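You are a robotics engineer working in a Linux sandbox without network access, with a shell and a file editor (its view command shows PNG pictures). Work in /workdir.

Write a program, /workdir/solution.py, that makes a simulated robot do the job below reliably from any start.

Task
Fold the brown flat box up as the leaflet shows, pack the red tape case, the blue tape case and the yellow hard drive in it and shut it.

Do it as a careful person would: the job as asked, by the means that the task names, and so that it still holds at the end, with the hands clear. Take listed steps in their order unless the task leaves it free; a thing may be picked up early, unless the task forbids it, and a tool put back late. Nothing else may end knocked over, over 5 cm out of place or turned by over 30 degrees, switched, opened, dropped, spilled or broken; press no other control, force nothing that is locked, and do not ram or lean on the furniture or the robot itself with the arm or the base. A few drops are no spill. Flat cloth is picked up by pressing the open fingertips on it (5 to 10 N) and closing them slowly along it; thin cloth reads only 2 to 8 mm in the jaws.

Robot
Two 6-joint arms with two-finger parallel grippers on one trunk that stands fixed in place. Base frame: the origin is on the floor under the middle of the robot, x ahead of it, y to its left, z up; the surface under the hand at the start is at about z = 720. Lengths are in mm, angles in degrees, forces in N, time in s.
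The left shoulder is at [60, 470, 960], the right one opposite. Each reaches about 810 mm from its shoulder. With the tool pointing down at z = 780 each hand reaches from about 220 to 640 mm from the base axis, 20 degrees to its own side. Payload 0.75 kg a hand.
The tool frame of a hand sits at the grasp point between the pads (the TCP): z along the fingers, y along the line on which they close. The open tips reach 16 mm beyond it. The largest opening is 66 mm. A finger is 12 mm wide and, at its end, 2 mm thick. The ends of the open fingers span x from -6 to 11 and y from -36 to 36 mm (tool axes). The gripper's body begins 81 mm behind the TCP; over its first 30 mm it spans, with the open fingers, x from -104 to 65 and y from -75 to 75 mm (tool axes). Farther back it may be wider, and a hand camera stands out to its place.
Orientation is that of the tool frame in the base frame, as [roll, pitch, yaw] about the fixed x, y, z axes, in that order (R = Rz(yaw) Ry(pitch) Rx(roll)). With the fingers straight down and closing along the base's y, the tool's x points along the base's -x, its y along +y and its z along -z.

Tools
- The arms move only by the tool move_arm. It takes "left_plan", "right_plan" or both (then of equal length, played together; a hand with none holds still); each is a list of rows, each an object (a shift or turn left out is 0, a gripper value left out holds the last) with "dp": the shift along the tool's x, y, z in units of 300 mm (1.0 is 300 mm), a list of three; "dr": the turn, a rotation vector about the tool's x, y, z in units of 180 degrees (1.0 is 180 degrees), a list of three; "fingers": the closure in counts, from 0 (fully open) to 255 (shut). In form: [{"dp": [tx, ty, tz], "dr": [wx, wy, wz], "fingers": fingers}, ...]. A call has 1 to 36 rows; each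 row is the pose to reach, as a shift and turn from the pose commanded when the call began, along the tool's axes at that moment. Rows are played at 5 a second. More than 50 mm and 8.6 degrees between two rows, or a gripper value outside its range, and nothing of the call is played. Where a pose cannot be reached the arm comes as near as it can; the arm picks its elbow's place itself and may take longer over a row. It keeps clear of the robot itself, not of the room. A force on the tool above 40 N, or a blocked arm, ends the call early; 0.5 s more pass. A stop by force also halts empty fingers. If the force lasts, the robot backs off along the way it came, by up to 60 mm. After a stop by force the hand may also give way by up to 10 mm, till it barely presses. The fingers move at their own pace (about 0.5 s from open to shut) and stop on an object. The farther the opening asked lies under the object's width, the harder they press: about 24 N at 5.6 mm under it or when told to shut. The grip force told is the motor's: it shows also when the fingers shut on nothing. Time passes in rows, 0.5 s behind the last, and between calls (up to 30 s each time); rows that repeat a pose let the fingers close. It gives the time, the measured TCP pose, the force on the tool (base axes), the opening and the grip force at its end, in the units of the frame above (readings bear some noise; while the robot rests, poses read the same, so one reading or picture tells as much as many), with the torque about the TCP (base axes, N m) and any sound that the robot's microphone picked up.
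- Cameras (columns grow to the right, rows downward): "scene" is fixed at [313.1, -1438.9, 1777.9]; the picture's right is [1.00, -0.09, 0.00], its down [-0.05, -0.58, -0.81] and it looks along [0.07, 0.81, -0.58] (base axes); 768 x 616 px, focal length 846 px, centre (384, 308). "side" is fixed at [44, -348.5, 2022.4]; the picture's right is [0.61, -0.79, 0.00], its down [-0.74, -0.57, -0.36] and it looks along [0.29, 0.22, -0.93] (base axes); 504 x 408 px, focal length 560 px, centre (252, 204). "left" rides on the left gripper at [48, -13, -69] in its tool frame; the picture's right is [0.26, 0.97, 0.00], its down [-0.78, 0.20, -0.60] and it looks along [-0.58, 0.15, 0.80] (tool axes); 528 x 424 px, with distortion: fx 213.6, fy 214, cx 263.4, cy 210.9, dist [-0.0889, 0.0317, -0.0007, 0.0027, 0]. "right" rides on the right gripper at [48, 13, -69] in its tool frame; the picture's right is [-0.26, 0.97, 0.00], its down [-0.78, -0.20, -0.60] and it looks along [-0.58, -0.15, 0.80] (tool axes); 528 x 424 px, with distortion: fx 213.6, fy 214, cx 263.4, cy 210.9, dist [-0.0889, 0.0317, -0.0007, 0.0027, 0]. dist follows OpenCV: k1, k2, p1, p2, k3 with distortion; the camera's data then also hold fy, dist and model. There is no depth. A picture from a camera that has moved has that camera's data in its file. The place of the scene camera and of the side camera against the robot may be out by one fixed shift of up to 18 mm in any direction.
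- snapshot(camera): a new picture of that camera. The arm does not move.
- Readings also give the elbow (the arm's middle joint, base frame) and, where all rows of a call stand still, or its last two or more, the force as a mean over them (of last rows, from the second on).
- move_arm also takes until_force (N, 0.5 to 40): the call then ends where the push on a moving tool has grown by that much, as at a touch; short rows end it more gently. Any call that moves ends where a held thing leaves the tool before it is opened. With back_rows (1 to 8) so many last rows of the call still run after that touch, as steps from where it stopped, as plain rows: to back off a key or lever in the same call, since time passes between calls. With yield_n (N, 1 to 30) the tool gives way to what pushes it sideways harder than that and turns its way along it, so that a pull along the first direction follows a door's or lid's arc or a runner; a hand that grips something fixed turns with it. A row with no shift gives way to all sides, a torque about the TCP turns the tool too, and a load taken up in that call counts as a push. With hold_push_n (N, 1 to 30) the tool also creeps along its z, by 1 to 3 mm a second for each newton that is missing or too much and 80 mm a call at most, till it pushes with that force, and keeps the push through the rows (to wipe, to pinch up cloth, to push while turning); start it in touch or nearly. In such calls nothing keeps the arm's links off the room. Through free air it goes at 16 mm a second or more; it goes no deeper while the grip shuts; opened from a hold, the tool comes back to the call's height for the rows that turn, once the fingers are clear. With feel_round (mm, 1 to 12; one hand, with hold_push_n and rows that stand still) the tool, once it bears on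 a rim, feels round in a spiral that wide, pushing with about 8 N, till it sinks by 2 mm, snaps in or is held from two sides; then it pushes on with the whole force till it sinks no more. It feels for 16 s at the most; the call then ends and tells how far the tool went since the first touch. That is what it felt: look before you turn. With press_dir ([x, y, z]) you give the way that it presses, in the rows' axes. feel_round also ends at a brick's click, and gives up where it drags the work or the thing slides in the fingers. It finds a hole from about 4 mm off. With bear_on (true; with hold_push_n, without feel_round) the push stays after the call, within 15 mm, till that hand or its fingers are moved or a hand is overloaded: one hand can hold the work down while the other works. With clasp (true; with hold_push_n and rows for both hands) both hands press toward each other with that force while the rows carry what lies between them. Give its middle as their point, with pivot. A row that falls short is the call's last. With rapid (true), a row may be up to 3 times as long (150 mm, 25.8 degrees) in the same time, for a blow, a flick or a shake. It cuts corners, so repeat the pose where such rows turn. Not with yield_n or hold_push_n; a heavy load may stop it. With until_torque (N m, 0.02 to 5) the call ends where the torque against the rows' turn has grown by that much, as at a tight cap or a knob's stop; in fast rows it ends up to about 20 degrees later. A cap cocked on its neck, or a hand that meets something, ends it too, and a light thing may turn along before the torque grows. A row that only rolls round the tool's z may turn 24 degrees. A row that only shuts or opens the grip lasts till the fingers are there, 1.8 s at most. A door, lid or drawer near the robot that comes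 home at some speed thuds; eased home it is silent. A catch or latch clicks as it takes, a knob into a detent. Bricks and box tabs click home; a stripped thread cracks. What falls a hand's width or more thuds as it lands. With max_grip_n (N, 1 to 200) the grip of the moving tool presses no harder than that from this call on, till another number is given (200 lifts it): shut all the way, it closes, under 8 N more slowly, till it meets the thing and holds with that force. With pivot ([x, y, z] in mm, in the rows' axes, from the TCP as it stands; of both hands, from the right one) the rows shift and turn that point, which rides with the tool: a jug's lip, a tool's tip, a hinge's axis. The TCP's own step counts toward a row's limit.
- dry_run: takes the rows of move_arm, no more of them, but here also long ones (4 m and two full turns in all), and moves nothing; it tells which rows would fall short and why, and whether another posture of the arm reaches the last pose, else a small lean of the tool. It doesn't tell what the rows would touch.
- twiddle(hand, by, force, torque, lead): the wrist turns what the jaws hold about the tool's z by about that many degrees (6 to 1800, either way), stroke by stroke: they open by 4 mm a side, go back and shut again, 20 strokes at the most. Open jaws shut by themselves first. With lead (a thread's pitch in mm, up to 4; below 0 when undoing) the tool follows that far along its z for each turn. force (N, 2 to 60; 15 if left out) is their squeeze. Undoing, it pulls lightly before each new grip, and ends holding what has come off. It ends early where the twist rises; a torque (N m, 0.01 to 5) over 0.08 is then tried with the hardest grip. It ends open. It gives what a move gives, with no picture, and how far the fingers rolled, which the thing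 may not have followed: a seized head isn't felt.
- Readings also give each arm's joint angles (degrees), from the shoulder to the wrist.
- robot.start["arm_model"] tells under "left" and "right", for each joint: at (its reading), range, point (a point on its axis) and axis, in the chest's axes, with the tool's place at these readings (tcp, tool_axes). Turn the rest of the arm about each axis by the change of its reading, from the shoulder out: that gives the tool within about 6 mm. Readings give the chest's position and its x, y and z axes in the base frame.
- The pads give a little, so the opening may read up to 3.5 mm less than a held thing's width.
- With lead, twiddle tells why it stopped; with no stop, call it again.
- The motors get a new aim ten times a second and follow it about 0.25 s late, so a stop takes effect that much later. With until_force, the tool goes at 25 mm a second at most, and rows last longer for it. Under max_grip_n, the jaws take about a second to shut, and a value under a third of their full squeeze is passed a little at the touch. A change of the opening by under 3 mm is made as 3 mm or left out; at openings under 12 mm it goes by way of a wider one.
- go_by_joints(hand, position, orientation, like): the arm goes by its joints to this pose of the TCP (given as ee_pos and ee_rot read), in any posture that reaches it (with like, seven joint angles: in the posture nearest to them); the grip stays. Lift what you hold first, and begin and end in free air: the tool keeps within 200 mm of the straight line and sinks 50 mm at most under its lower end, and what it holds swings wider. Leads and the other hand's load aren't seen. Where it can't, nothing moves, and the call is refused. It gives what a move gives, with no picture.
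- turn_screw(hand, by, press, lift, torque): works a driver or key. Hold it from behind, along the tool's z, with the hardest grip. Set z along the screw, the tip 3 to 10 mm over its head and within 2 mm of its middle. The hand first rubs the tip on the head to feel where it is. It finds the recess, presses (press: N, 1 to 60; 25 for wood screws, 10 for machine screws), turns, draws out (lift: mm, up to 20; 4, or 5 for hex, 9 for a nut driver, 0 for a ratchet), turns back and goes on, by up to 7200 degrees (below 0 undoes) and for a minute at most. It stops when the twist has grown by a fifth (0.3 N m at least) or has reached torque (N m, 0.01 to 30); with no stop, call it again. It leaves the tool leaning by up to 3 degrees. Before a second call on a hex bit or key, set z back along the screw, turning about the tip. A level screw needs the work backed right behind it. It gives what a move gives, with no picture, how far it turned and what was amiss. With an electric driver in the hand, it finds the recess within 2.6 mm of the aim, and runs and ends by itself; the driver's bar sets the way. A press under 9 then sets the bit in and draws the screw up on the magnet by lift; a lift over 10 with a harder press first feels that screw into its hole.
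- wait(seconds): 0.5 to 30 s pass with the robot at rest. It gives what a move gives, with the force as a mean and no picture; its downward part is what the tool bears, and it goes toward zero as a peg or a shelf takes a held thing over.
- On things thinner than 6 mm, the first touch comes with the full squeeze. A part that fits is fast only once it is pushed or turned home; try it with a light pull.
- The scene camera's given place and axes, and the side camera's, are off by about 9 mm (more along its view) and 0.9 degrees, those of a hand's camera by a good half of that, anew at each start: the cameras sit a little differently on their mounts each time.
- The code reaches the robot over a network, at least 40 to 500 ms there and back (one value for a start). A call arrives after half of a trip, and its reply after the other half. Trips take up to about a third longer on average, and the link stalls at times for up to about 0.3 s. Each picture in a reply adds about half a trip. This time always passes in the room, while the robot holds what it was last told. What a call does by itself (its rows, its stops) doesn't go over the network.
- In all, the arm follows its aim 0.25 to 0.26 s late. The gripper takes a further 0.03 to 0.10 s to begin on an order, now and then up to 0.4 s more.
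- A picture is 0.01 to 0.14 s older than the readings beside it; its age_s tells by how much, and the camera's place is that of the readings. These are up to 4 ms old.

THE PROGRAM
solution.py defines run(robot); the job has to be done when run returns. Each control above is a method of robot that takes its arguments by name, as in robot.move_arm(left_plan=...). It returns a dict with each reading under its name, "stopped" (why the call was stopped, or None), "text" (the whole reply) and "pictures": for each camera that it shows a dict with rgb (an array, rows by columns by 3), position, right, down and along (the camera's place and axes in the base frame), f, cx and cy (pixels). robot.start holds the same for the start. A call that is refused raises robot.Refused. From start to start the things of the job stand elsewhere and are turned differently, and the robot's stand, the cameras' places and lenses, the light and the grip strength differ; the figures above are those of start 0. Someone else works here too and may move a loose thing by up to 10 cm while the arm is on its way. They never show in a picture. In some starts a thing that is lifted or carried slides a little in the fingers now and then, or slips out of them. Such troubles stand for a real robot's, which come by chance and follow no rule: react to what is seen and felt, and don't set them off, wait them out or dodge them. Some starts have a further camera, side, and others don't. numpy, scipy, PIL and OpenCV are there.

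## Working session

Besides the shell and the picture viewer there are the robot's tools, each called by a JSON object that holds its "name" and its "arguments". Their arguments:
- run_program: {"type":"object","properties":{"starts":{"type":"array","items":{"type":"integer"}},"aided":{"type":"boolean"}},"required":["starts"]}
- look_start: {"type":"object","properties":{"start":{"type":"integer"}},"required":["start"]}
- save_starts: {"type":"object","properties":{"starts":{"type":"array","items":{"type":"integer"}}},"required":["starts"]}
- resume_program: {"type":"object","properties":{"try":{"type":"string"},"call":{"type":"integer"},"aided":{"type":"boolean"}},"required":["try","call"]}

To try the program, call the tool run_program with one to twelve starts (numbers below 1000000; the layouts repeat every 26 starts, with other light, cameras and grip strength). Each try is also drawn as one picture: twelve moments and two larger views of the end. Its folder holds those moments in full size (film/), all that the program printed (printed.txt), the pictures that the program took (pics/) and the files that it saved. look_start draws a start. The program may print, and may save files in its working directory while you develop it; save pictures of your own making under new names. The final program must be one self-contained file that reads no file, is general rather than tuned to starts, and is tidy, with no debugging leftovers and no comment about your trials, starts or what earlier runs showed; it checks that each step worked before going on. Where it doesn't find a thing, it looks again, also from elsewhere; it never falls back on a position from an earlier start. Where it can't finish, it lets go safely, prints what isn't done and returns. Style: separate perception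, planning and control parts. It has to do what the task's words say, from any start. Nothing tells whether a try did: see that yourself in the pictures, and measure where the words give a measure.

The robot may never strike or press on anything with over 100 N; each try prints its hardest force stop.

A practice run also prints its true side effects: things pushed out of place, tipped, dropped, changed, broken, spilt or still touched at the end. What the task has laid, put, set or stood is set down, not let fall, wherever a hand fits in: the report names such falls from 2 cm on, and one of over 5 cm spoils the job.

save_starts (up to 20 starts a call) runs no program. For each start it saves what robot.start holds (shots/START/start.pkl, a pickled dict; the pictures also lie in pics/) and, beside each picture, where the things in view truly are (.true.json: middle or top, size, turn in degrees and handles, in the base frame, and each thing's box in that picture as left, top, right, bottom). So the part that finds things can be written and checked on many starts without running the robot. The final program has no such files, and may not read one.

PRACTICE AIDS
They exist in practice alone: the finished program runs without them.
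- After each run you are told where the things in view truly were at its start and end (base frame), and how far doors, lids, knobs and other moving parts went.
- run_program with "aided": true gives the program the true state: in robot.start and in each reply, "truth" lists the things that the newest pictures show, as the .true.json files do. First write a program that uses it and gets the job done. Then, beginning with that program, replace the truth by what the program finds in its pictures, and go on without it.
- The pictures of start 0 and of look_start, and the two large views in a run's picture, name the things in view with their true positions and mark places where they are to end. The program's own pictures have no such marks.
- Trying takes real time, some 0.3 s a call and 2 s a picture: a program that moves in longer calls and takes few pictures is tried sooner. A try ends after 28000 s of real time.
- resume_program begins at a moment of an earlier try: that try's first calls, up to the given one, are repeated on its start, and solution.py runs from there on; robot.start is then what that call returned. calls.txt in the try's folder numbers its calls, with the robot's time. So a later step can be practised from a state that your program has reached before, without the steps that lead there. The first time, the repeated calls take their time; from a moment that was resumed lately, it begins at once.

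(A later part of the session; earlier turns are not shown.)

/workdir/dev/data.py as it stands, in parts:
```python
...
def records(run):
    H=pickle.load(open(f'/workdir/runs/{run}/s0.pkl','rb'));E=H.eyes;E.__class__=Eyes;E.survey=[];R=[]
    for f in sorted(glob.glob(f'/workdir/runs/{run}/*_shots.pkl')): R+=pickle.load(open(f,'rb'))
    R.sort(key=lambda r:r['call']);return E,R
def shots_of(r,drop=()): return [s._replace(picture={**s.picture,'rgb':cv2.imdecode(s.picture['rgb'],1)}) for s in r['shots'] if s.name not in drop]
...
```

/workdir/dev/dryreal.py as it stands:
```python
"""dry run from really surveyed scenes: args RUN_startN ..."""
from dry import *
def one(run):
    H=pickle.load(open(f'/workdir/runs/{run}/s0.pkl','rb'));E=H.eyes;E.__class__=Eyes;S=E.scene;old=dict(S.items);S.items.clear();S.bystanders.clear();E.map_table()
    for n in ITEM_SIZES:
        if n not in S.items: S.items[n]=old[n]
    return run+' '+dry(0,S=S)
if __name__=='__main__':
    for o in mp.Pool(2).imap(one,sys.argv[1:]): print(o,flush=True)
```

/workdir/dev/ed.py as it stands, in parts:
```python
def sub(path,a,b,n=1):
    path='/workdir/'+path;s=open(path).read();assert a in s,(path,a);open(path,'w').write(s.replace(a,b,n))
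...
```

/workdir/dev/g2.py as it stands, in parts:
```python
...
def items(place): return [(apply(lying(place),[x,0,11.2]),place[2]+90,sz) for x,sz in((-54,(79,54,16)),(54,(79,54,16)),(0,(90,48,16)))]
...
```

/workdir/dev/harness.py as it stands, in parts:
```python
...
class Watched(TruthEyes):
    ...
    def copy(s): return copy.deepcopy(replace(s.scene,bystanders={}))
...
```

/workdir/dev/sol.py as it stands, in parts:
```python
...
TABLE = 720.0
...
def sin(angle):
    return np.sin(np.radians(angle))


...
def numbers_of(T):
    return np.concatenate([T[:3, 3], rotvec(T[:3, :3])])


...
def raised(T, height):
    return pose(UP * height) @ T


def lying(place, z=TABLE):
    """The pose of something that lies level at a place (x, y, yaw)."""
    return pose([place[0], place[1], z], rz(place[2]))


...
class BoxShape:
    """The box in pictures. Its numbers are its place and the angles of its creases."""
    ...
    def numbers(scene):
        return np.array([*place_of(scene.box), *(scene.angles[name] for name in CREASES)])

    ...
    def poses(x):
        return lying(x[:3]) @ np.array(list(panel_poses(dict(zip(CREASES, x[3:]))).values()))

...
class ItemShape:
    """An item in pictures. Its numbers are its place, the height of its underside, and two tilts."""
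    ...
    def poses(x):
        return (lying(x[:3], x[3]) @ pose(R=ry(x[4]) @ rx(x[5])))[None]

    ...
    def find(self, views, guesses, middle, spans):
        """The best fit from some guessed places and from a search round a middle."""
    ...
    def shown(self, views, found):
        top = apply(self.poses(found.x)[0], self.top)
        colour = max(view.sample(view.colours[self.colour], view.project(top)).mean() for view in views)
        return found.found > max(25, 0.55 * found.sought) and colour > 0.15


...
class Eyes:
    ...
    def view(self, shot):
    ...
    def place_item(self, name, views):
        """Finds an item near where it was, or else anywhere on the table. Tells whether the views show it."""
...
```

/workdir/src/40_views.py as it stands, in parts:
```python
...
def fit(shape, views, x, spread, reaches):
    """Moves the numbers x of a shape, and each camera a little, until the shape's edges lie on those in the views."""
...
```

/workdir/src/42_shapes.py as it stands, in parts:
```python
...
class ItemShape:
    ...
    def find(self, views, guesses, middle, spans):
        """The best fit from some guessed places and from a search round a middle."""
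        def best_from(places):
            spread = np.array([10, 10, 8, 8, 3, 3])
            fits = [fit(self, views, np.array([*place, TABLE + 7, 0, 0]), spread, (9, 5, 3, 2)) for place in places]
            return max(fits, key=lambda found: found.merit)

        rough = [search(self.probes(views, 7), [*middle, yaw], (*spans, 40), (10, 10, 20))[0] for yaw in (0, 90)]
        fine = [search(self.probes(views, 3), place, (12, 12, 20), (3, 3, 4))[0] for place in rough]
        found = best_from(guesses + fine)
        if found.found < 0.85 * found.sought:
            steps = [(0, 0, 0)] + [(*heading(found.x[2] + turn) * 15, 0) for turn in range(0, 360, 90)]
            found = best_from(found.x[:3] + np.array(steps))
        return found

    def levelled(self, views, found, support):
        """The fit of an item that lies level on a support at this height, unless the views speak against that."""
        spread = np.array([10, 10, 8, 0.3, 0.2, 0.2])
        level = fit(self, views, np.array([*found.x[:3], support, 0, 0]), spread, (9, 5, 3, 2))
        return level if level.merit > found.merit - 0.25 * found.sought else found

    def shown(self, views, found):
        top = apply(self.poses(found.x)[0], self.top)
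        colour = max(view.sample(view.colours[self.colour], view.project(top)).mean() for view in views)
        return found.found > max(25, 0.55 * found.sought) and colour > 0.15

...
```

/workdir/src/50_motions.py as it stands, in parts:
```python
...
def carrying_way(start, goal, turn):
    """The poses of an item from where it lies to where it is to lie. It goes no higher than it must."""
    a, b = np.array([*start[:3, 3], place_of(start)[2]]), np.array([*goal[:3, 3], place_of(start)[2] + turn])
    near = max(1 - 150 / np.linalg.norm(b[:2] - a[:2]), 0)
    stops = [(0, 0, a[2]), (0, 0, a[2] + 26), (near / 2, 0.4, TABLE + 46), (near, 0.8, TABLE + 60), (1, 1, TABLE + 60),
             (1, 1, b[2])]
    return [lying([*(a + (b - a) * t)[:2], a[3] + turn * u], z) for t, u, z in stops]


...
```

```bash
cd /workdir/dev; export OMP_NUM_THREADS=1 OPENBLAS_NUM_THREADS=1; cat > /tmp/t1.py <<'EOF'
from data import *
E,R=records('076_start138')
for r in R:
    if 735<=r['call']<=830:
        print(r['call'],[s.name for s in r['shots']],{k:(v if not hasattr(v,'shape') else '..') for k,v in r.items() if k not in('shots','call','angles','box','items','scene')}, {k:np.round(numbers_of(v)) for k,v in r.get('items',{}).items() if 'red' in k})
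print(R[-1].keys())
EOF
PYTHONPATH=.:$PYTHONPATH python3 /tmp/t1.py | cut -c1-260; grep -n "def fit" -A50 ../src/40_views.py; grep -n "def look_round" -A32 ../src/70_hands.py
```

```text
736 ['left', 'scene', 'side'] {'kind': 'item', 'arg': 'red tape case', 'after': Scene(box=array([[ -1. ,   0.2,   0. , 367.9],
       [ -0.2,  -1. ,   0. , -70.5],
       [  0. ,   0. ,   1. , 720. ],
       [  0. ,   0. ,   0. ,   1. ]]), angles={'front': np.float64(89.1216715616956), 'top': np.float64(81.12921508268204), 'inner': np.float64(97.1190711253778), 'back': np.float64(34.12967650011305), 'lid': np.float64(-3.677884937687208), 'tuck': np.float64(
       [  0.9,   0.4,  -0. , 193.4],
       [  0. ,   0. ,   1. , 730.7],
       [  0. ,   0. ,   0. ,   1. ]]), 'blue tape case': array([[ -0.2,  -1. ,   0. , 415. ],
       [  1. ,  -0.2,   0. , -64. ],
       [ -0. ,   0. ,   1. , 723. ],
       [  0. ,   0. ,   0. ,   1. ]]), 'yellow hard drive': array([[  0.4,  -0.9,  -0. , 318.4],
       [  0.9,   0.4,  -0. , 261.9],
       [  0. ,  -0. ,   1. , 731.9],
       [  0. ,   0. ,   0. ,   1. ]])}, packed=['blue tape case'], bystanders={}, edge=np.float64(198.0)), 'ok': True, 'now': ['box', 'red tape case', 'inside', 'blue tape case', 'yellow hard drive', 'small work board', 'tuck', 'top', 'front', 'inner', 'right 
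751 ['left', 'scene', 'side'] {'kind': 'item', 'arg': 'red tape case', 'after': Scene(box=array([[ -1. ,   0.2,   0. , 367.9],
       [ -0.2,  -1. ,   0. , -70.5],
       [  0. ,   0. ,   1. , 720. ],
       [  0. ,   0. ,   0. ,   1. ]]), angles={'front': np.float64(89.1216715616956), 'top': np.float64(81.12921508268204), 'inner': np.float64(97.1190711253778), 'back': np.float64(34.12967650011305), 'lid': np.float64(-3.677884937687208), 'tuck': np.float64(
       [  0.9,   0.4,  -0. , 193.4],
       [  0. ,   0. ,   1. , 730.7],
       [  0. ,   0. ,   0. ,   1. ]]), 'blue tape case': array([[ -0.2,  -1. ,   0. , 415. ],
       [  1. ,  -0.2,   0. , -64. ],
       [ -0. ,   0. ,   1. , 723. ],
       [  0. ,   0. ,   0. ,   1. ]]), 'yellow hard drive': array([[  0.4,  -0.9,  -0. , 318.4],
       [  0.9,   0.4,  -0. , 261.9],
       [  0. ,  -0. ,   1. , 731.9],
       [  0. ,   0. ,   0. ,   1. ]])}, packed=['blue tape case'], bystanders={}, edge=np.float64(198.0)), 'ok': False, 'now': ['box', 'red tape case', 'inside', 'blue tape case', 'yellow hard drive', 'small work board', 'tuck', 'top', 'right wing', 'front', '
755 ['left', 'scene', 'side'] {'kind': 'item', 'arg': 'red tape case', 'after': Scene(box=array([[ -1. ,   0.2,   0. , 367.9],
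       [ -0.2,  -1. ,   0. , -70.5],
       [  0. ,   0. ,   1. , 720. ],
       [  0. ,   0. ,   0. ,   1. ]]), angles={'front': np.float64(89.1216715616956), 'top': np.float64(81.12921508268204), 'inner': np.float64(97.1190711253778), 'back': np.float64(34.12967650011305), 'lid': np.float64(-3.677884937687208), 'tuck': np.float64(
       [  0.9,   0.4,  -0. , 193.4],
       [  0. ,   0. ,   1. , 730.7],
       [  0. ,   0. ,   0. ,   1. ]]), 'blue tape case': array([[ -0.2,  -1. ,   0. , 415. ],
       [  1. ,  -0.2,   0. , -64. ],
       [ -0. ,   0. ,   1. , 723. ],
       [  0. ,   0. ,   0. ,   1. ]]), 'yellow hard drive': array([[  0.4,  -0.9,  -0. , 318.4],
       [  0.9,   0.4,  -0. , 261.9],
       [  0. ,  -0. ,   1. , 731.9],
       [  0. ,   0. ,   0. ,   1. ]])}, packed=['blue tape case'], bystanders={}, edge=np.float64(198.0)), 'ok': False, 'now': ['box', 'red tape case', 'inside', 'blue tape case', 'yellow hard drive', 'small work board', 'tuck', 'right wing', 'top', 'lid', 'fr
759 ['left', 'scene', 'side'] {'kind': 'item', 'arg': 'red tape case', 'after': Scene(box=array([[ -1. ,   0.2,   0. , 367.9],
       [ -0.2,  -1. ,   0. , -70.5],
       [  0. ,   0. ,   1. , 720. ],
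       [  0. ,   0. ,   0. ,   1. ]]), angles={'front': np.float64(89.1216715616956), 'top': np.float64(81.12921508268204), 'inner': np.float64(97.1190711253778), 'back': np.float64(34.12967650011305), 'lid': np.float64(-3.677884937687208), 'tuck': np.float64(
       [  0.9,   0.4,  -0. , 193.4],
       [  0. ,   0. ,   1. , 730.7],
       [  0. ,   0. ,   0. ,   1. ]]), 'blue tape case': array([[ -0.2,  -1. ,   0. , 415. ],
       [  1. ,  -0.2,   0. , -64. ],
       [ -0. ,   0. ,   1. , 723. ],
       [  0. ,   0. ,   0. ,   1. ]]), 'yellow hard drive': array([[  0.4,  -0.9,  -0. , 318.4],
       [  0.9,   0.4,  -0. , 261.9],
       [  0. ,  -0. ,   1. , 731.9],
       [  0. ,   0. ,   0. ,   1. ]])}, packed=['blue tape case'], bystanders={}, edge=np.float64(198.0)), 'ok': False, 'now': ['box', 'red tape case', 'inside', 'blue tape case', 'yellow hard drive', 'small work board', 'tuck', 'right wing', 'lid', 'top', 'fr
763 ['left', 'scene', 'side'] {'kind': 'item', 'arg': 'red tape case', 'after': Scene(box=array([[ -1. ,   0.2,   0. , 367.9],
       [ -0.2,  -1. ,   0. , -70.5],
       [  0. ,   0. ,   1. , 720. ],
       [  0. ,   0. ,   0. ,   1. ]]), angles={'front': np.float64(89.1216715616956), 'top': np.float64(81.12921508268204), 'inner': np.float64(97.1190711253778), 'back': np.float64(34.12967650011305), 'lid': np.float64(-3.677884937687208), 'tuck': np.float64(
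       [  0.9,   0.4,  -0. , 193.4],
       [  0. ,   0. ,   1. , 730.7],
       [  0. ,   0. ,   0. ,   1. ]]), 'blue tape case': array([[ -0.2,  -1. ,   0. , 415. ],
       [  1. ,  -0.2,   0. , -64. ],
       [ -0. ,   0. ,   1. , 723. ],
       [  0. ,   0. ,   0. ,   1. ]]), 'yellow hard drive': array([[  0.4,  -0.9,  -0. , 318.4],
       [  0.9,   0.4,  -0. , 261.9],
       [  0. ,  -0. ,   1. , 731.9],
       [  0. ,   0. ,   0. ,   1. ]])}, packed=['blue tape case'], bystanders={}, edge=np.float64(198.0)), 'ok': False, 'now': ['box', 'red tape case', 'inside', 'blue tape case', 'yellow hard drive', 'small work board', 'tuck', 'right wing', 'lid', 'top', 'fr
767 ['left', 'scene', 'side'] {'kind': 'item', 'arg': 'red tape case', 'after': Scene(box=array([[ -1. ,   0.2,   0. , 367.9],
       [ -0.2,  -1. ,   0. , -70.5],
       [  0. ,   0. ,   1. , 720. ],
       [  0. ,   0. ,   0. ,   1. ]]), angles={'front': np.float64(89.1216715616956), 'top': np.float64(81.12921508268204), 'inner': np.float64(97.1190711253778), 'back': np.float64(34.12967650011305), 'lid': np.float64(-3.677884937687208), 'tuck': np.float64(
       [  1. ,  -0.2,   0. ,  45.2],
       [ -0. ,   0. ,   1. , 720. ],
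       [  0. ,   0. ,   0. ,   1. ]]), 'blue tape case': array([[ -0.2,  -1. ,   0. , 415. ],
       [  1. ,  -0.2,   0. , -64. ],
       [ -0. ,   0. ,   1. , 723. ],
       [  0. ,   0. ,   0. ,   1. ]]), 'yellow hard drive': array([[  0.4,  -0.9,  -0. , 318.4],
       [  0.9,   0.4,  -0. , 261.9],
       [  0. ,  -0. ,   1. , 731.9],
       [  0. ,   0. ,   0. ,   1. ]])}, packed=['blue tape case'], bystanders={}, edge=np.float64(198.0)), 'ok': True, 'now': ['box', 'red tape case', 'inside', 'blue tape case', 'yellow hard drive', 'small work board', 'tuck', 'right wing', 'lid', 'left wing'
771 ['left', 'scene', 'side'] {'kind': 'item', 'arg': 'red tape case', 'after': Scene(box=array([[ -1. ,   0.2,   0. , 367.9],
       [ -0.2,  -1. ,   0. , -70.5],
       [  0. ,   0. ,   1. , 720. ],
       [  0. ,   0. ,   0. ,   1. ]]), angles={'front': np.float64(89.1216715616956), 'top': np.float64(81.12921508268204), 'inner': np.float64(97.1190711253778), 'back': np.float64(34.12967650011305), 'lid': np.float64(-3.677884937687208), 'tuck': np.float64(
       [  1. ,  -0.2,   0. ,  45.2],
       [ -0. ,   0. ,   1. , 720. ],
       [  0. ,   0. ,   0. ,   1. ]]), 'blue tape case': array([[ -0.2,  -1. ,   0. , 415. ],
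       [  1. ,  -0.2,   0. , -64. ],
       [ -0. ,   0. ,   1. , 723. ],
       [  0. ,   0. ,   0. ,   1. ]]), 'yellow hard drive': array([[  0.4,  -0.9,  -0. , 318.4],
       [  0.9,   0.4,  -0. , 261.9],
       [  0. ,  -0. ,   1. , 731.9],
       [  0. ,   0. ,   0. ,   1. ]])}, packed=['blue tape case'], bystanders={}, edge=np.float64(198.0)), 'ok': False, 'now': ['box', 'red tape case', 'inside', 'blue tape case', 'yellow hard drive', 'top', 'front', 'inner', 'left side', 'right side', 'small 
775 ['left', 'scene', 'side'] {'kind': 'item', 'arg': 'red tape case', 'after': Scene(box=array([[ -1. ,   0.2,   0. , 367.9],
       [ -0.2,  -1. ,   0. , -70.5],
       [  0. ,   0. ,   1. , 720. ],
       [  0. ,   0. ,   0. ,   1. ]]), angles={'front': np.float64(89.1216715616956), 'top': np.float64(81.12921508268204), 'inner': np.float64(97.1190711253778), 'back': np.float64(34.12967650011305), 'lid': np.float64(-3.677884937687208), 'tuck': np.float64(
       [  1. ,  -0.2,   0. ,  45.2],
       [ -0. ,   0. ,   1. , 720. ],
       [  0. ,   0. ,   0. ,   1. ]]), 'blue tape case': array([[ -0.2,  -1. ,   0. , 415. ],
       [  1. ,  -0.2,   0. , -64. ],
       [ -0. ,   0. ,   1. , 723. ],
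       [  0. ,   0. ,   0. ,   1. ]]), 'yellow hard drive': array([[  0.4,  -0.9,  -0. , 318.4],
       [  0.9,   0.4,  -0. , 261.9],
       [  0. ,  -0. ,   1. , 731.9],
       [  0. ,   0. ,   0. ,   1. ]])}, packed=['blue tape case'], bystanders={}, edge=np.float64(198.0)), 'ok': False, 'now': ['box', 'red tape case', 'inside', 'blue tape case', 'yellow hard drive', 'top', 'inner', 'front', 'left side', 'right side', 'left b
779 ['left', 'scene', 'side'] {'kind': 'item', 'arg': 'red tape case', 'after': Scene(box=array([[ -1. ,   0.2,   0. , 367.9],
       [ -0.2,  -1. ,   0. , -70.5],
       [  0. ,   0. ,   1. , 720. ],
       [  0. ,   0. ,   0. ,   1. ]]), angles={'front': np.float64(89.1216715616956), 'top': np.float64(81.12921508268204), 'inner': np.float64(97.1190711253778), 'back': np.float64(34.12967650011305), 'lid': np.float64(-3.677884937687208), 'tuck': np.float64(
       [  1. ,  -0.2,   0. ,  45.2],
       [ -0. ,   0. ,   1. , 720. ],
       [  0. ,   0. ,   0. ,   1. ]]), 'blue tape case': array([[ -0.2,  -1. ,   0. , 415. ],
       [  1. ,  -0.2,   0. , -64. ],
       [ -0. ,   0. ,   1. , 723. ],
       [  0. ,   0. ,   0. ,   1. ]]), 'yellow hard drive': array([[  0.4,  -0.9,  -0. , 318.4],
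       [  0.9,   0.4,  -0. , 261.9],
       [  0. ,  -0. ,   1. , 731.9],
       [  0. ,   0. ,   0. ,   1. ]])}, packed=['blue tape case'], bystanders={}, edge=np.float64(198.0)), 'ok': False, 'now': ['box', 'red tape case', 'inside', 'blue tape case', 'yellow hard drive', 'top', 'front', 'inner', 'left side', 'small work board', '
783 ['left', 'scene', 'side'] {'kind': 'item', 'arg': 'red tape case', 'after': Scene(box=array([[ -1. ,   0.2,   0. , 367.9],
       [ -0.2,  -1. ,   0. , -70.5],
       [  0. ,   0. ,   1. , 720. ],
       [  0. ,   0. ,   0. ,   1. ]]), angles={'front': np.float64(89.1216715616956), 'top': np.float64(81.12921508268204), 'inner': np.float64(97.1190711253778), 'back': np.float64(34.12967650011305), 'lid': np.float64(-3.677884937687208), 'tuck': np.float64(
       [  1. ,  -0.2,   0. ,  45.2],
       [ -0. ,   0. ,   1. , 720. ],
       [  0. ,   0. ,   0. ,   1. ]]), 'blue tape case': array([[ -0.2,  -1. ,   0. , 415. ],
       [  1. ,  -0.2,   0. , -64. ],
       [ -0. ,   0. ,   1. , 723. ],
       [  0. ,   0. ,   0. ,   1. ]]), 'yellow hard drive': array([[  0.4,  -0.9,  -0. , 318.4],
       [  0.9,   0.4,  -0. , 261.9],
       [  0. ,  -0. ,   1. , 731.9],
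       [  0. ,   0. ,   0. ,   1. ]])}, packed=['blue tape case'], bystanders={}, edge=np.float64(198.0)), 'ok': False, 'now': ['box', 'red tape case', 'inside', 'blue tape case', 'yellow hard drive', 'top', 'front', 'small work board', 'inner', 'tuck', 'left 
787 ['left', 'scene', 'side'] {'kind': 'item', 'arg': 'red tape case', 'after': Scene(box=array([[ -1. ,   0.2,   0. , 367.9],
       [ -0.2,  -1. ,   0. , -70.5],
       [  0. ,   0. ,   1. , 720. ],
       [  0. ,   0. ,   0. ,   1. ]]), angles={'front': np.float64(89.1216715616956), 'top': np.float64(81.12921508268204), 'inner': np.float64(97.1190711253778), 'back': np.float64(34.12967650011305), 'lid': np.float64(-3.677884937687208), 'tuck': np.float64(
       [  1. ,  -0.2,   0.1,  41.9],
       [ -0.1,   0. ,   1. , 727.4],
       [  0. ,   0. ,   0. ,   1. ]]), 'blue tape case': array([[ -0.2,  -1. ,   0. , 415. ],
       [  1. ,  -0.2,   0. , -64. ],
       [ -0. ,   0. ,   1. , 723. ],
       [  0. ,   0. ,   0. ,   1. ]]), 'yellow hard drive': array([[  0.4,  -0.9,  -0. , 318.4],
       [  0.9,   0.4,  -0. , 261.9],
       [  0. ,  -0. ,   1. , 731.9],
       [  0. ,   0. ,   0. ,   1. ]])}, packed=['blue tape case'], bystanders={}, edge=np.float64(198.0)), 'ok': True, 'now': ['box', 'red tape case', 'inside', 'blue tape case', 'yellow hard drive', 'small work board', 'top', 'front', 'inner', 'tuck', 'right 
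791 ['left', 'scene', 'side'] {'kind': 'item', 'arg': 'red tape case', 'after': Scene(box=array([[ -1. ,   0.2,   0. , 367.9],
       [ -0.2,  -1. ,   0. , -70.5],
       [  0. ,   0. ,   1. , 720. ],
       [  0. ,   0. ,   0. ,   1. ]]), angles={'front': np.float64(89.1216715616956), 'top': np.float64(81.12921508268204), 'inner': np.float64(97.1190711253778), 'back': np.float64(34.12967650011305), 'lid': np.float64(-3.677884937687208), 'tuck': np.float64(
       [  1. ,  -0.2,   0.1,  41.9],
       [ -0.1,   0. ,   1. , 727.4],
       [  0. ,   0. ,   0. ,   1. ]]), 'blue tape case': array([[ -0.2,  -1. ,   0. , 415. ],
       [  1. ,  -0.2,   0. , -64. ],
       [ -0. ,   0. ,   1. , 723. ],
       [  0. ,   0. ,   0. ,   1. ]]), 'yellow hard drive': array([[  0.4,  -0.9,  -0. , 318.4],
       [  0.9,   0.4,  -0. , 261.9],
       [  0. ,  -0. ,   1. , 731.9],
       [  0. ,   0. ,   0. ,   1. ]])}, packed=['blue tape case'], bystanders={}, edge=np.float64(198.0)), 'ok': False, 'now': ['box', 'red tape case', 'inside', 'blue tape case', 'yellow hard drive', 'top', 'front', 'inner', 'left side', 'right side', 'small 
795 ['left', 'scene', 'side'] {'kind': 'item', 'arg': 'red tape case', 'after': Scene(box=array([[ -1. ,   0.2,   0. , 367.9],
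       [ -0.2,  -1. ,   0. , -70.5],
       [  0. ,   0. ,   1. , 720. ],
       [  0. ,   0. ,   0. ,   1. ]]), angles={'front': np.float64(89.1216715616956), 'top': np.float64(81.12921508268204), 'inner': np.float64(97.1190711253778), 'back': np.float64(34.12967650011305), 'lid': np.float64(-3.677884937687208), 'tuck': np.float64(
       [  1. ,  -0.2,   0.1,  41.9],
       [ -0.1,   0. ,   1. , 727.4],
       [  0. ,   0. ,   0. ,   1. ]]), 'blue tape case': array([[ -0.2,  -1. ,   0. , 415. ],
       [  1. ,  -0.2,   0. , -64. ],
       [ -0. ,   0. ,   1. , 723. ],
       [  0. ,   0. ,   0. ,   1. ]]), 'yellow hard drive': array([[  0.4,  -0.9,  -0. , 318.4],
       [  0.9,   0.4,  -0. , 261.9],
       [  0. ,  -0. ,   1. , 731.9],
       [  0. ,   0. ,   0. ,   1. ]])}, packed=['blue tape case'], bystanders={}, edge=np.float64(198.0)), 'ok': False, 'now': ['box', 'red tape case', 'inside', 'blue tape case', 'yellow hard drive', 'top', 'inner', 'front', 'left side', 'right side', 'left b
799 ['left', 'scene', 'side'] {'kind': 'item', 'arg': 'red tape case', 'after': Scene(box=array([[ -1. ,   0.2,   0. , 367.9],
       [ -0.2,  -1. ,   0. , -70.5],
       [  0. ,   0. ,   1. , 720. ],
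       [  0. ,   0. ,   0. ,   1. ]]), angles={'front': np.float64(89.1216715616956), 'top': np.float64(81.12921508268204), 'inner': np.float64(97.1190711253778), 'back': np.float64(34.12967650011305), 'lid': np.float64(-3.677884937687208), 'tuck': np.float64(
       [  1. ,  -0.2,   0.1,  41.9],
       [ -0.1,   0. ,   1. , 727.4],
       [  0. ,   0. ,   0. ,   1. ]]), 'blue tape case': array([[ -0.2,  -1. ,   0. , 415. ],
       [  1. ,  -0.2,   0. , -64. ],
       [ -0. ,   0. ,   1. , 723. ],
       [  0. ,   0. ,   0. ,   1. ]]), 'yellow hard drive': array([[  0.4,  -0.9,  -0. , 318.4],
       [  0.9,   0.4,  -0. , 261.9],
       [  0. ,  -0. ,   1. , 731.9],
       [  0. ,   0. ,   0. ,   1. ]])}, packed=['blue tape case'], bystanders={}, edge=np.float64(198.0)), 'ok': False, 'now': ['box', 'red tape case', 'inside', 'blue tape case', 'yellow hard drive', 'top', 'front', 'inner', 'left side', 'tuck', 'small work b
803 ['left', 'scene', 'side'] {'kind': 'item', 'arg': 'red tape case', 'after': Scene(box=array([[ -1. ,   0.2,   0. , 367.9],
       [ -0.2,  -1. ,   0. , -70.5],
       [  0. ,   0. ,   1. , 720. ],
       [  0. ,   0. ,   0. ,   1. ]]), angles={'front': np.float64(89.1216715616956), 'top': np.float64(81.12921508268204), 'inner': np.float64(97.1190711253778), 'back': np.float64(34.12967650011305), 'lid': np.float64(-3.677884937687208), 'tuck': np.float64(
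       [  1. ,  -0.2,   0.1,  41.9],
       [ -0.1,   0. ,   1. , 727.4],
       [  0. ,   0. ,   0. ,   1. ]]), 'blue tape case': array([[ -0.2,  -1. ,   0. , 415. ],
       [  1. ,  -0.2,   0. , -64. ],
       [ -0. ,   0. ,   1. , 723. ],
       [  0. ,   0. ,   0. ,   1. ]]), 'yellow hard drive': array([[  0.4,  -0.9,  -0. , 318.4],
       [  0.9,   0.4,  -0. , 261.9],
       [  0. ,  -0. ,   1. , 731.9],
       [  0. ,   0. ,   0. ,   1. ]])}, packed=['blue tape case'], bystanders={}, edge=np.float64(198.0)), 'ok': False, 'now': ['box', 'red tape case', 'inside', 'blue tape case', 'yellow hard drive', 'top', 'front', 'inner', 'small work board', 'tuck', 'left 
807 ['left', 'scene', 'side'] {'kind': 'item', 'arg': 'red tape case', 'after': Scene(box=array([[ -1. ,   0.2,   0. , 367.9],
       [ -0.2,  -1. ,   0. , -70.5],
       [  0. ,   0. ,   1. , 720. ],
       [  0. ,   0. ,   0. ,   1. ]]), angles={'front': np.float64(89.1216715616956), 'top': np.float64(81.12921508268204), 'inner': np.float64(97.1190711253778), 'back': np.float64(34.12967650011305), 'lid': np.float64(-3.677884937687208), 'tuck': np.float64(
       [  1. ,  -0.2,   0.1,  42. ],
       [ -0.1,   0. ,   1. , 727.4],
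       [  0. ,   0. ,   0. ,   1. ]]), 'blue tape case': array([[ -0.2,  -1. ,   0. , 415. ],
       [  1. ,  -0.2,   0. , -64. ],
       [ -0. ,   0. ,   1. , 723. ],
       [  0. ,   0. ,   0. ,   1. ]]), 'yellow hard drive': array([[  0.4,  -0.9,  -0. , 318.4],
       [  0.9,   0.4,  -0. , 261.9],
       [  0. ,  -0. ,   1. , 731.9],
       [  0. ,   0. ,   0. ,   1. ]])}, packed=['blue tape case'], bystanders={}, edge=np.float64(198.0)), 'ok': True, 'now': ['box', 'red tape case', 'inside', 'blue tape case', 'yellow hard drive', 'small work board', 'top', 'front', 'inner', 'tuck', 'right 
811 ['left', 'scene', 'side'] {'kind': 'item', 'arg': 'red tape case', 'after': Scene(box=array([[ -1. ,   0.2,   0. , 367.9],
       [ -0.2,  -1. ,   0. , -70.5],
       [  0. ,   0. ,   1. , 720. ],
       [  0. ,   0. ,   0. ,   1. ]]), angles={'front': np.float64(89.1216715616956), 'top': np.float64(81.12921508268204), 'inner': np.float64(97.1190711253778), 'back': np.float64(34.12967650011305), 'lid': np.float64(-3.677884937687208), 'tuck': np.float64(
       [  1. ,  -0.2,   0.1,  42. ],
       [ -0.1,   0. ,   1. , 727.4],
       [  0. ,   0. ,   0. ,   1. ]]), 'blue tape case': array([[ -0.2,  -1. ,   0. , 415. ],
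       [  1. ,  -0.2,   0. , -64. ],
       [ -0. ,   0. ,   1. , 723. ],
       [  0. ,   0. ,   0. ,   1. ]]), 'yellow hard drive': array([[  0.4,  -0.9,  -0. , 318.4],
       [  0.9,   0.4,  -0. , 261.9],
       [  0. ,  -0. ,   1. , 731.9],
       [  0. ,   0. ,   0. ,   1. ]])}, packed=['blue tape case'], bystanders={}, edge=np.float64(198.0)), 'ok': False, 'now': ['box', 'red tape case', 'inside', 'blue tape case', 'yellow hard drive', 'top', 'front', 'inner', 'left side', 'right side', 'small 
821 ['left', 'scene', 'side'] {'kind': 'check', 'arg': None, 'after': Scene(box=array([[ -1. ,   0.2,   0. , 368. ],
       [ -0.2,  -1. ,   0. , -70.2],
       [  0. ,   0. ,   1. , 720. ],
       [  0. ,   0. ,   0. ,   1. ]]), angles={'front': np.float64(89.1216715616956), 'top': np.float64(81.12921508268204), 'inner': np.float64(97.1190711253778), 'back': np.float64(34.12967650011305), 'lid': np.float64(-3.677884937687208), 'tuck': np.float64(
       [  1. ,  -0.2,   0.1,  42. ],
       [ -0.1,   0. ,   1. , 727.4],
       [  0. ,   0. ,   0. ,   1. ]]), 'blue tape case': array([[ -0.2,  -1. ,   0. , 415.1],
       [  1. ,  -0.2,   0. , -63.5],
       [ -0. ,   0. ,   1. , 723. ],
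       [  0. ,   0. ,   0. ,   1. ]]), 'yellow hard drive': array([[  0.4,  -0.9,  -0. , 318.4],
       [  0.9,   0.4,  -0. , 261.9],
       [  0. ,  -0. ,   1. , 731.9],
       [  0. ,   0. ,   0. ,   1. ]])}, packed=['blue tape case'], bystanders={}, edge=np.float64(198.0)), 'ok': True, 'now': ['box', 'red tape case', 'blue tape case', 'yellow hard drive', 'right side', 'top', 'inner', 'right back ear', 'front', 'back', 'left
dict_keys(['call', 'kind', 'arg', 'shots', 'scene', 'after', 'ok', 'box', 'angles', 'items', 'now', 'hold'])
158:def fit(shape, views, x, spread, reaches):
159-    """Moves the numbers x of a shape, and each camera a little, until the shape's edges lie on those in the views."""
160-    count, views = len(x), [copy.copy(view) for view in views]
161-    given, prior = [view.camera for view in views], np.concatenate([spread] + [view.slack for view in views]) ** -2.0
162-    change, nudges = np.zeros(len(prior)), np.vstack([np.zeros(count), np.eye(count) * 0.01])
163-    for reach in reaches:
164-        matches = [match(shape, view, x + change[:count], reach) for view in views]
165-        for _ in range(3):
166-            here, *nudged = (shape.poses(x + change[:count] + step) for step in nudges)
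167-            H, pull, found = np.zeros((len(prior), len(prior))), prior * change, 0
168-            for index, (view, (edges, aims, normals, weights, noise)) in enumerate(zip(views, matches)):
169-                points, J = edges.at(here)[:, 0], np.zeros((len(aims), len(prior)))
170-                local = apply(inv(view.camera), points)
171-                error = ((view.pixels(local) - aims) * normals).sum(1) / noise
172-                scale = (view.focal / local[:, 2] / noise)[:, None]
173-                slope = np.column_stack([normals, -(normals * local[:, :2]).sum(1) / local[:, 2]]) * scale
174-                for column, poses in enumerate(nudged):
175-                    J[:, column] = ((edges.at(poses)[:, 0] - points) @ view.camera[:3, :3] * slope).sum(1) / 0.01
176-                J[:, count + 6 * index:][:, :6] = -np.hstack([slope, np.radians(np.cross(local, slope))])
177-                share = weights / (1 + (error / 1.5) ** 2) / 8      # neighbouring points err together
178-                H, pull = H + J.T @ (J * share[:, None]), pull + J.T @ (share * error)
179-                found += int(((np.abs(error) < 2.5) & (weights > 0.2)).sum())
180-            change -= np.linalg.solve(H + np.diag(prior), pull)
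181-            for view, camera, shift in zip(views, given, change[count:].reshape(-1, 6)):
182-                view.camera = camera @ shift_of(shift)
183-    sought = sum(len(aims) for _, aims, *_ in matches)
184-    return Fit(x + change[:count], [view.camera for view in views], H, found, sought)
102:    def look_round(self, target, creases, read):
103-        """Looks at a point of the box's frame, from one place after another, until the views can be read."""
104-        views, been = [], []
105-        for _ in range(4):
106-            shunned = np.vstack([*been, self.arms[self.hold.side].shape.hand if self.hold else np.zeros((0, 3))])
107-            plans = self.with_travel(view_plans(self.scene, target, creases, shunned))
108-            choice = next(filter(self.spares_hold, Options(plans, self.scene).ranked(self.scene)), None)
109-            if choice:
110-                self.go_to(choice)
111-                if self.arms[choice.plan.side].gap < OPEN - 12:
112-                    self.rig.grip(choice.plan.side, OPEN, rows=1)
113-                been.append(apply(self.scene.box, choice.plan.style))
114-            views += self.eyes.views_of(apply(self.scene.box, target))
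115-            if read(views):
116-                return True
117-            if not choice or len(been) > 1:
118-                self.let_go()
119-        return False
120-
121-    def inspect(self, *touched):
122-        """Measures the box's place and its creases, above all those that were just worked on."""
123-        for wide in (False, True):
124-            target = middle_of(self.scene, touched)
125-            if self.look_round(target, touched, lambda views: self.eyes.study_box(views, touched, wide)):
126-                return
127-            if not self.eyes.box_lost:
128-                return print("the pictures leave doubt about the box")
129-            for side in SIDES:
130-                self.park(side)
131-        raise Stuck("the box cannot be made out")
132-
133-    def find_item(self, name):
134-        """Measures where an item lies; if it is not where it was, looks all over the table."""
```

```bash
cd /workdir/dev; export OMP_NUM_THREADS=1 OPENBLAS_NUM_THREADS=1; cat > /tmp/t1.py <<'EOF'
from data import *
import time
np.set_printoptions(suppress=True,precision=1,linewidth=200)
E,R=records('076_start138')
name='red tape case'
for r in R:
    if r['call'] in (751,755,767,771,787,807):
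        E.scene=r['scene'];sc=E.scene
        views=[E.view(s) for s in shots_of(r)]
        shape=ItemShape(name,BoxShape.poses(BoxShape.numbers(sc)))
        t=time.time()
        f=shape.find(views,[],(470,-40),(280,500))
        print(r['call'],'true',np.round(numbers_of(r['items'][name])),'level',f.x,f.found,f.sought,'%.1fs'%(time.time()-t))
        t=time.time()
        out=[]
        for turn in (0,90):
          for tx,ty in ((35,0),(-35,0),(0,50),(0,-50)):
            lift=(shape.size[0]*abs(np.sin(np.radians(tx)))+shape.size[1]*abs(np.sin(np.radians(ty))))/2
            x=np.array([*f.x[:2],f.x[2]+turn,TABLE+lift,tx,ty])
            T=shape.poses(x)[0]
            x[:2]-=(T[:3,2]*shape.size[2])[:2]
            g=fit(shape,views,x,np.array([15,15,10,8,12,12]),(14,9,5,3,2))
            out.append(g)
        for g in sorted(out,key=lambda g:-g.merit)[:3]: print('    ',g.x,g.found,g.sought,round(g.merit),shape.shown(views,g))
        print('    %.1fs'%(time.time()-t))
EOF
PYTHONPATH=.:$PYTHONPATH python3 /tmp/t1.py | cut -c1-200; grep -n "ITEM_SIZES =" -A2 ../src/*.py; grep -n "class Fit" -A14 ../src/40_views.py; grep -n "def set_item" -A12 ../src/30_box.py; grep -n "def item_block" -A8 ../src/30_box.py;  grep -n "def within_box" -A5 ../src/30_box.py
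```

```text
751 true [378.  43. 720.   0.   0. -80.] level [379.   43.1 104.8 727.2   1.8   0.2] 50 129 0.6s
     [375.1  41.2  98.9 742.7  31.9  -0.3] 96 159 33 True
     [386.9  25.9 186.1 744.1  -8.4  35.5] 56 135 -23 False
     [385.6  48.1 113.1 739.7  -1.9 -36.2] 42 131 -47 False
    0.2s
755 true [378.  43. 720.   0.   0. -80.] level [382.3  57.4  10.2 723.4   1.2  -2.3] 48 176 0.6s
     [374.8  41.8  99.2 741.4  31.2   0.5] 100 164 36 True
     [384.9  54.6  12.  736.3  -3.2 -33.2] 75 190 -40 False
     [371.1  52.7  12.5 728.4  25.3 -15.8] 62 179 -55 False
    0.2s
767 true [378.  43. 720.   0.   0. -80.] level [377.3  44.9 100.7 721.5   2.3   0.1] 71 125 0.6s
     [377.2  41.5 101.6 736.9  23.3  -0.8] 101 141 61 True
     [371.1  35.8 196.9 738.3 -28.3   5.6] 62 134 -10 False
     [385.9  40.8 184.5 733.   -5.   44.4] 56 140 -28 False
    0.2s
771 true [378.  43. 720.   0.   0. -80.] level [379.8  40.4 109.  726.8   1.    2.1] 35 97 0.6s
     [376.   36.6 101.8 744.6  28.9   0.4] 88 119 57 True
     [375.3  39.2 104.6 738.2  24.7   7. ] 69 119 19 True
     [369.8  37.2 192.3 735.6 -36.9  -1.1] 47 90 4 False
    0.2s
787 true [378.  43. 720.   0.   0. -80.] level [377.8  44.8 103.2 723.5   2.1  -1.2] 66 132 0.6s
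     [375.5  41.6 101.  741.8  29.5  -0.8] 120 176 64 True
     [377.1  41.8 101.3 741.8  25.9  -5.2] 118 176 60 True
     [387.7  26.4 185.2 743.1  -7.2  36. ] 67 161 -27 False
    0.2s
807 true [378.  43. 720.   0.   0. -80.] level [377.9  44.5 103.1 723.8   2.   -1. ] 69 131 0.6s
     [377.5  41.5 101.3 741.5  24.7  -5.1] 125 175 75 True
     [375.9  41.2 101.  741.5  27.8  -0.8] 116 174 58 True
     [387.9  26.4 185.3 743.   -7.3  35.9] 68 161 -25 False
    0.2s
../src/30_box.py:100:ITEM_SIZES = {"red tape case": (79.0, 54.0, 16.0), "blue tape case": (79.0, 54.0, 16.0),
../src/30_box.py-101-              "yellow hard drive": (90.0, 48.0, 16.0)}
../src/30_box.py-102-BOARD = 12.0                # the thickness of the work board
130:class Fit(NamedTuple):
131-    x: np.ndarray
132-    cameras: list               # the corrected pose of each view's camera
133-    information: np.ndarray     # of the pictures, on x and then on each camera's six numbers
134-    found: int                  # edge points that agree with the pictures
135-    sought: int
136-
137-    @property
138-    def merit(self):
139-        return 2 * self.found - self.sought
140-
141-
142-def match(shape, view, x, reach):
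143-    """The visible edges of a shape, and for each the edge of the picture that lies within a reach (mm) of it."""
144-    poses = shape.poses(x)
156:    def set_item(self, name, foot):
157-        self.items[name] = foot
158-        self.packed[:] = [other for other in self.packed if other != name] + [name] * self.within_box(foot[:, 3])
159-
160-    def on_board(self):
161-        """The items that lie on the work board, the one nearest to its middle first."""
162-        board = self.bystanders.get("board")
163-        names = [name for name, T in self.items.items() if board and board.distance(T[:3, 3]) < 6]
164-        return sorted(names, key=lambda name: apart(board.pose, self.items[name])[0])
165-
166-    def move_board(self, move):
167-        self.items.update({name: move @ self.items[name] for name in self.on_board()})
168-        self.bystanders["board"] = self.bystanders["board"]._replace(pose=move @ self.bystanders["board"].pose)
105:def item_block(name, foot):
106-    """The block of an item, from the pose of the middle of its underside."""
107-    half = np.array(ITEM_SIZES[name]) / 2
108-    return Block(foot @ pose(UP * half[2]), half)
109-
110-
111-class Clutter(NamedTuple):
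112-    """The low things on the table, as a map of the distance to the nearest of them; within them it is negative."""
113-    corner: np.ndarray
153:    def within_box(self, point):
154-        return bool((np.abs(apply(inv(self.box), [*point[:2], TABLE])[:2]) < [100, 75]).all())
155-
156-    def set_item(self, name, foot):
157-        self.items[name] = foot
158-        self.packed[:] = [other for other in self.packed if other != name] + [name] * self.within_box(foot[:, 3])
```

```bash
cd /workdir/dev; export OMP_NUM_THREADS=1 OPENBLAS_NUM_THREADS=1; cat > /tmp/e1.py <<'EOF'
from ed import *
sub('src/42_shapes.py','''            found = best_from(found.x[:3] + np.array(steps))
        return found
''','''            found = best_from(found.x[:3] + np.array(steps))
        if found.found < 0.7 * found.sought:
            found = max(found, *self.leaning(views, found), key=lambda found: found.merit)
        return found

    def leaning(self, views, level):
        """The fits of an item that leans on something by an end or by a side, about where a level fit has it."""
        for turn, tilts in itertools.product((0, 90), ((35, 0), (-35, 0), (0, 50), (0, -50))):
            height = self.size[:2] @ np.abs(np.sin(np.radians(tilts))) / 2
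            x = np.array([*level.x[:2], level.x[2] + turn, TABLE + height, *tilts])
            x[:2] -= self.poses(x)[0, :2, 2] * self.size[2]
            yield fit(self, views, x, np.array([15, 15, 10, 8, 12, 12]), (14, 9, 5, 3, 2))
''')
sub('src/50_motions.py','''    stops = [(0, 0, a[2]), (0, 0, a[2] + 26), (near / 2, 0.4, TABLE + 46), (near, 0.8, TABLE + 60), (1, 1, TABLE + 60),
             (1, 1, b[2])]
    return [lying([*(a + (b - a) * t)[:2], a[3] + turn * u], z) for t, u, z in stops]
''','''    stops = [(near / 2, 0.4, 46 if near else 60), (near, 0.8, 60), (1, 1, 60), (1, 1, b[2] - TABLE)]
    level = [lying([*(a + (b - a) * t)[:2], a[3] + turn * u], TABLE + z) for t, u, z in stops]
    return [start, raised(start, 26), *level]
''')
EOF
PYTHONPATH=.:$PYTHONPATH python3 /tmp/e1.py; python3 build.py; cat > /tmp/t2.py <<'EOF'
from data import *
import sys,copy
np.set_printoptions(suppress=True,precision=1,linewidth=200)
def one(run):
    out=[]
    try: E,R=records(run)
    except Exception as e: return [f'{run} {e}']
    n=0
    for r in R:
        if r['kind']!='item' or r['arg'] not in r['items']: continue
        name=r['arg'];E.scene=copy.deepcopy(r['scene'])
        ok=E.place_item(name,[E.view(s) for s in shots_of(r)]);n+=1
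        T=E.scene.items.get(name);tilt=np.degrees(np.arccos(min(T[2,2],1)));d=np.linalg.norm((T-r['items'][name])[:2,3])
        if ok!=r['ok'] or ok and (tilt>2 or d>7): out.append(f"{run} {r['call']} {name} ok {r['ok']}->{ok} tilt {tilt:.0f} d {d:.0f} z {T[2,3]:.0f}")
    return out+[f'{run}: {n} item looks']
runs=[os.path.basename(p) for p in sorted(glob.glob('/workdir/runs/076_*'))]
with mp.Pool(2) as P:
    for o in P.imap(one,runs): print('\n'.join(o),flush=True)
EOF
time PYTHONPATH=.:$PYTHONPATH python3 /tmp/t2.py | cut -c1-160
```

```text
076_start129 687 blue tape case ok True->True tilt 0 d 8 z 732
076_start129 705 blue tape case ok True->True tilt 4 d 5 z 724
076_start129 726 red tape case ok True->True tilt 1 d 8 z 728
076_start129 744 red tape case ok True->True tilt 0 d 7 z 723
076_start129 763 blue tape case ok True->True tilt 0 d 7 z 723
076_start129 816 blue tape case ok True->True tilt 0 d 7 z 723
076_start129 820 blue tape case ok True->True tilt 0 d 7 z 723
076_start129: 14 item looks
076_start131: 0 item looks
076_start133 981 blue tape case ok True->True tilt 3 d 3 z 724
076_start133: 14 item looks
076_start136 685 blue tape case ok True->True tilt 3 d 3 z 731
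076_start136: 14 item looks
076_start137: 14 item looks
076_start138 736 red tape case ok True->True tilt 1 d 8 z 731
076_start138 751 red tape case ok False->True tilt 32 d 3 z 743
076_start138 755 red tape case ok False->True tilt 31 d 3 z 741
076_start138 759 red tape case ok False->True tilt 32 d 4 z 742
076_start138 763 red tape case ok False->True tilt 33 d 4 z 742
076_start138 767 red tape case ok True->True tilt 23 d 2 z 737
076_start138 771 red tape case ok False->True tilt 29 d 7 z 745
076_start138 775 red tape case ok False->True tilt 27 d 8 z 746
076_start138 779 red tape case ok False->True tilt 25 d 4 z 739
076_start138 783 red tape case ok False->True tilt 24 d 3 z 738
076_start138 787 red tape case ok True->True tilt 29 d 3 z 742
076_start138 791 red tape case ok False->True tilt 29 d 7 z 745
076_start138 795 red tape case ok False->True tilt 27 d 8 z 746
076_start138 799 red tape case ok False->True tilt 24 d 4 z 739
076_start138 803 red tape case ok False->True tilt 24 d 3 z 739
076_start138 807 red tape case ok True->True tilt 25 d 2 z 742
076_start138 811 red tape case ok False->True tilt 29 d 6 z 745
076_start138: 30 item looks
076_start140 847 red tape case ok True->True tilt 4 d 3 z 720
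076_start140: 12 item looks
076_start141: 14 item looks
076_start142 794 blue tape case ok True->True tilt 2 d 3 z 720
076_start142 798 red tape case ok True->True tilt 4 d 7 z 734
076_start142: 14 item looks
076_start145: 14 item looks
real	0m27.178s
user	0m50.677s
sys	0m1.822s
```

```bash
cd /workdir/dev; export OMP_NUM_THREADS=1 OPENBLAS_NUM_THREADS=1; cat > /tmp/e1.py <<'EOF'
from ed import *
sub('src/42_shapes.py','''        return level if level.merit > found.merit - 0.25 * found.sought else found
''','''        if level.merit > found.merit - 0.25 * found.sought:
            return level
        return found._replace(x=np.append(found.x[:4], found.x[4:] * (np.abs(found.x[4:]) > 6)))
''')
EOF
PYTHONPATH=.:$PYTHONPATH python3 /tmp/e1.py; python3 build.py x; python3 lint.py; cat dry.py | head -40; (timeout 280 python3 dry.py 8 > /tmp/d1.txt 2>&1 &  timeout 280 python3 dryreal.py 074_start61 > /tmp/d2.txt 2>&1; wait); tail -n 4 /tmp/d1.txt /tmp/d2.txt | cut -c1-250
```

```text
unused ['run']
dups []
unused local strength {'rims'}
lines 3192 >120 0 >130 0 max 120
lambda assignments 18
"""kinematic dry run of the whole job on the 26 layouts"""
from pv import *
import os,multiprocessing as mp,io,contextlib
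def scene_of(n):
    f='/workdir/shots/%d/scene.pkl'%n
    if not os.path.exists(f):
        E=start_eyes(n);E.find_blank();T=layout(n);b=T['brown flat box'];B=lying([*b['centre'][:2],b['yaw']])
        D=B@inv(E.scene.box);cam=E.calibration.camera;E.calibration.camera=lambda k,q:D@cam(k,q);E.scene.box=B
        L=E.scene.bystanders['leaflet'];E.survey=[s for s in E.survey if s.name!='left'];E.map_table();S=E.scene;S.bystanders['leaflet']=L._replace(pose=D@L.pose)
        C=S.bystanders['clutter'];w=T.get('small work board') or T['blue tape case'];W=Block(lying([*w['centre'][:2],w['yaw']],726),np.array([71,131,6.]))
        ij=np.indices(C.room.shape).transpose(1,2,0)*C.PITCH+C.corner;P=np.dstack([ij,np.full(C.room.shape,726)])
        taken=(W.distance(P)<0)|((C.room<=0)&(apply(inv(B),P)[...,1]>250)&(P[...,0]>330))
        S.bystanders['clutter']=Clutter(C.corner,cv2.distanceTransform(1-taken.astype('u1'),cv2.DIST_L2,5)*C.PITCH)
        for k in ITEM_SIZES:
            if k in T: S.items[k]=lying([*T[k]['centre'][:2],T[k]['yaw']],732)
        pickle.dump(S,open(f,'wb'))
    S=pickle.load(open(f,'rb'));S.worked=set();S.fast=set();S.edge={2:246,5:251,19:243,17:243,18:250,21:212,25:243,15:200,20:200,6:201}.get(n,195)
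    w=layout(n)['small work board'];C=S.bystanders['clutter'];ij=np.indices(C.room.shape).transpose(1,2,0)*C.PITCH+C.corner
    S.bystanders['clutter']=Clutter(C.corner,cv2.distanceTransform(1-((C.room<=0)&(ij[...,1]<-200)).astype('u1'),cv2.DIST_L2,5)*C.PITCH)
    S.bystanders['board']=Block(lying([*w['centre'][:2],w['yaw']],726),np.array([74,134,6.]));return S
class Ideal:
    class Refused(Exception): pass
    def __init__(s,n):
        s.q={k:joints_for(k,PARK[k]) for k in SIDES};s.cmd={k:PARK[k] for k in SIDES};s.gap={k:66. for k in SIDES};s.t=0;s.start=s.reply();s.thing=lambda:0
    def reply(s):
        r={'stopped':None,'text':'','t':s.t}
        for k in SIDES:
            q=s.q[k]+droop(k,s.q[k])[0];T=tool_pose(k,q);r.update({k+'_ee_pos':T[:3,3],k+'_ee_rot':Rotation.from_matrix(T[:3,:3]).as_euler('xyz',degrees=True),k+'_joint angles':np.insert(q,2,0),k+'_contact_force':[0,0,0],k+'_finger_gap':s.gap[k]})
        return r
    def move_arm(s,left_plan=None,right_plan=None,**kw):
        for k,rows in (('left',left_plan),('right',right_plan)):
            T0=s.cmd[k]
            for r in rows or ():
                s.cmd[k]=T0@pose(np.array(r['dp'])*300,from_rotvec(np.array(r['dr'])*180));q=joints_for(k,s.cmd[k],s.q[k])
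                if q is None or (q<JOINT_RANGE[:,0]-1).any() or (q>JOINT_RANGE[:,1]+1.5).any(): print('  command out of range',k,q)
                else: s.q[k]=q
                s.gap[k]=66*(1-r['fingers']/255)
                if s.gap[k]<1:
                    f=sys._getframe()
                    while f:
==> /tmp/d1.txt <==
 8 ok sim 1035 cpu 87 up: r>424,-134,166| in: r>385,-132,182| wall: r>386,-142,141| flaps: r>446,-142,166 r>430,-138,158| ears: r>443,-68,134| wall: l>458,-68,134| box: l>383,6,166

==> /tmp/d2.txt <==
074_start61  0 ok sim 979 cpu 33 up: r>376,-47,188 r>361,-32,196| in: r>386,-33,180| wall: r>356,-15,164 r>326,0,156| flaps: l>386,0,188
```

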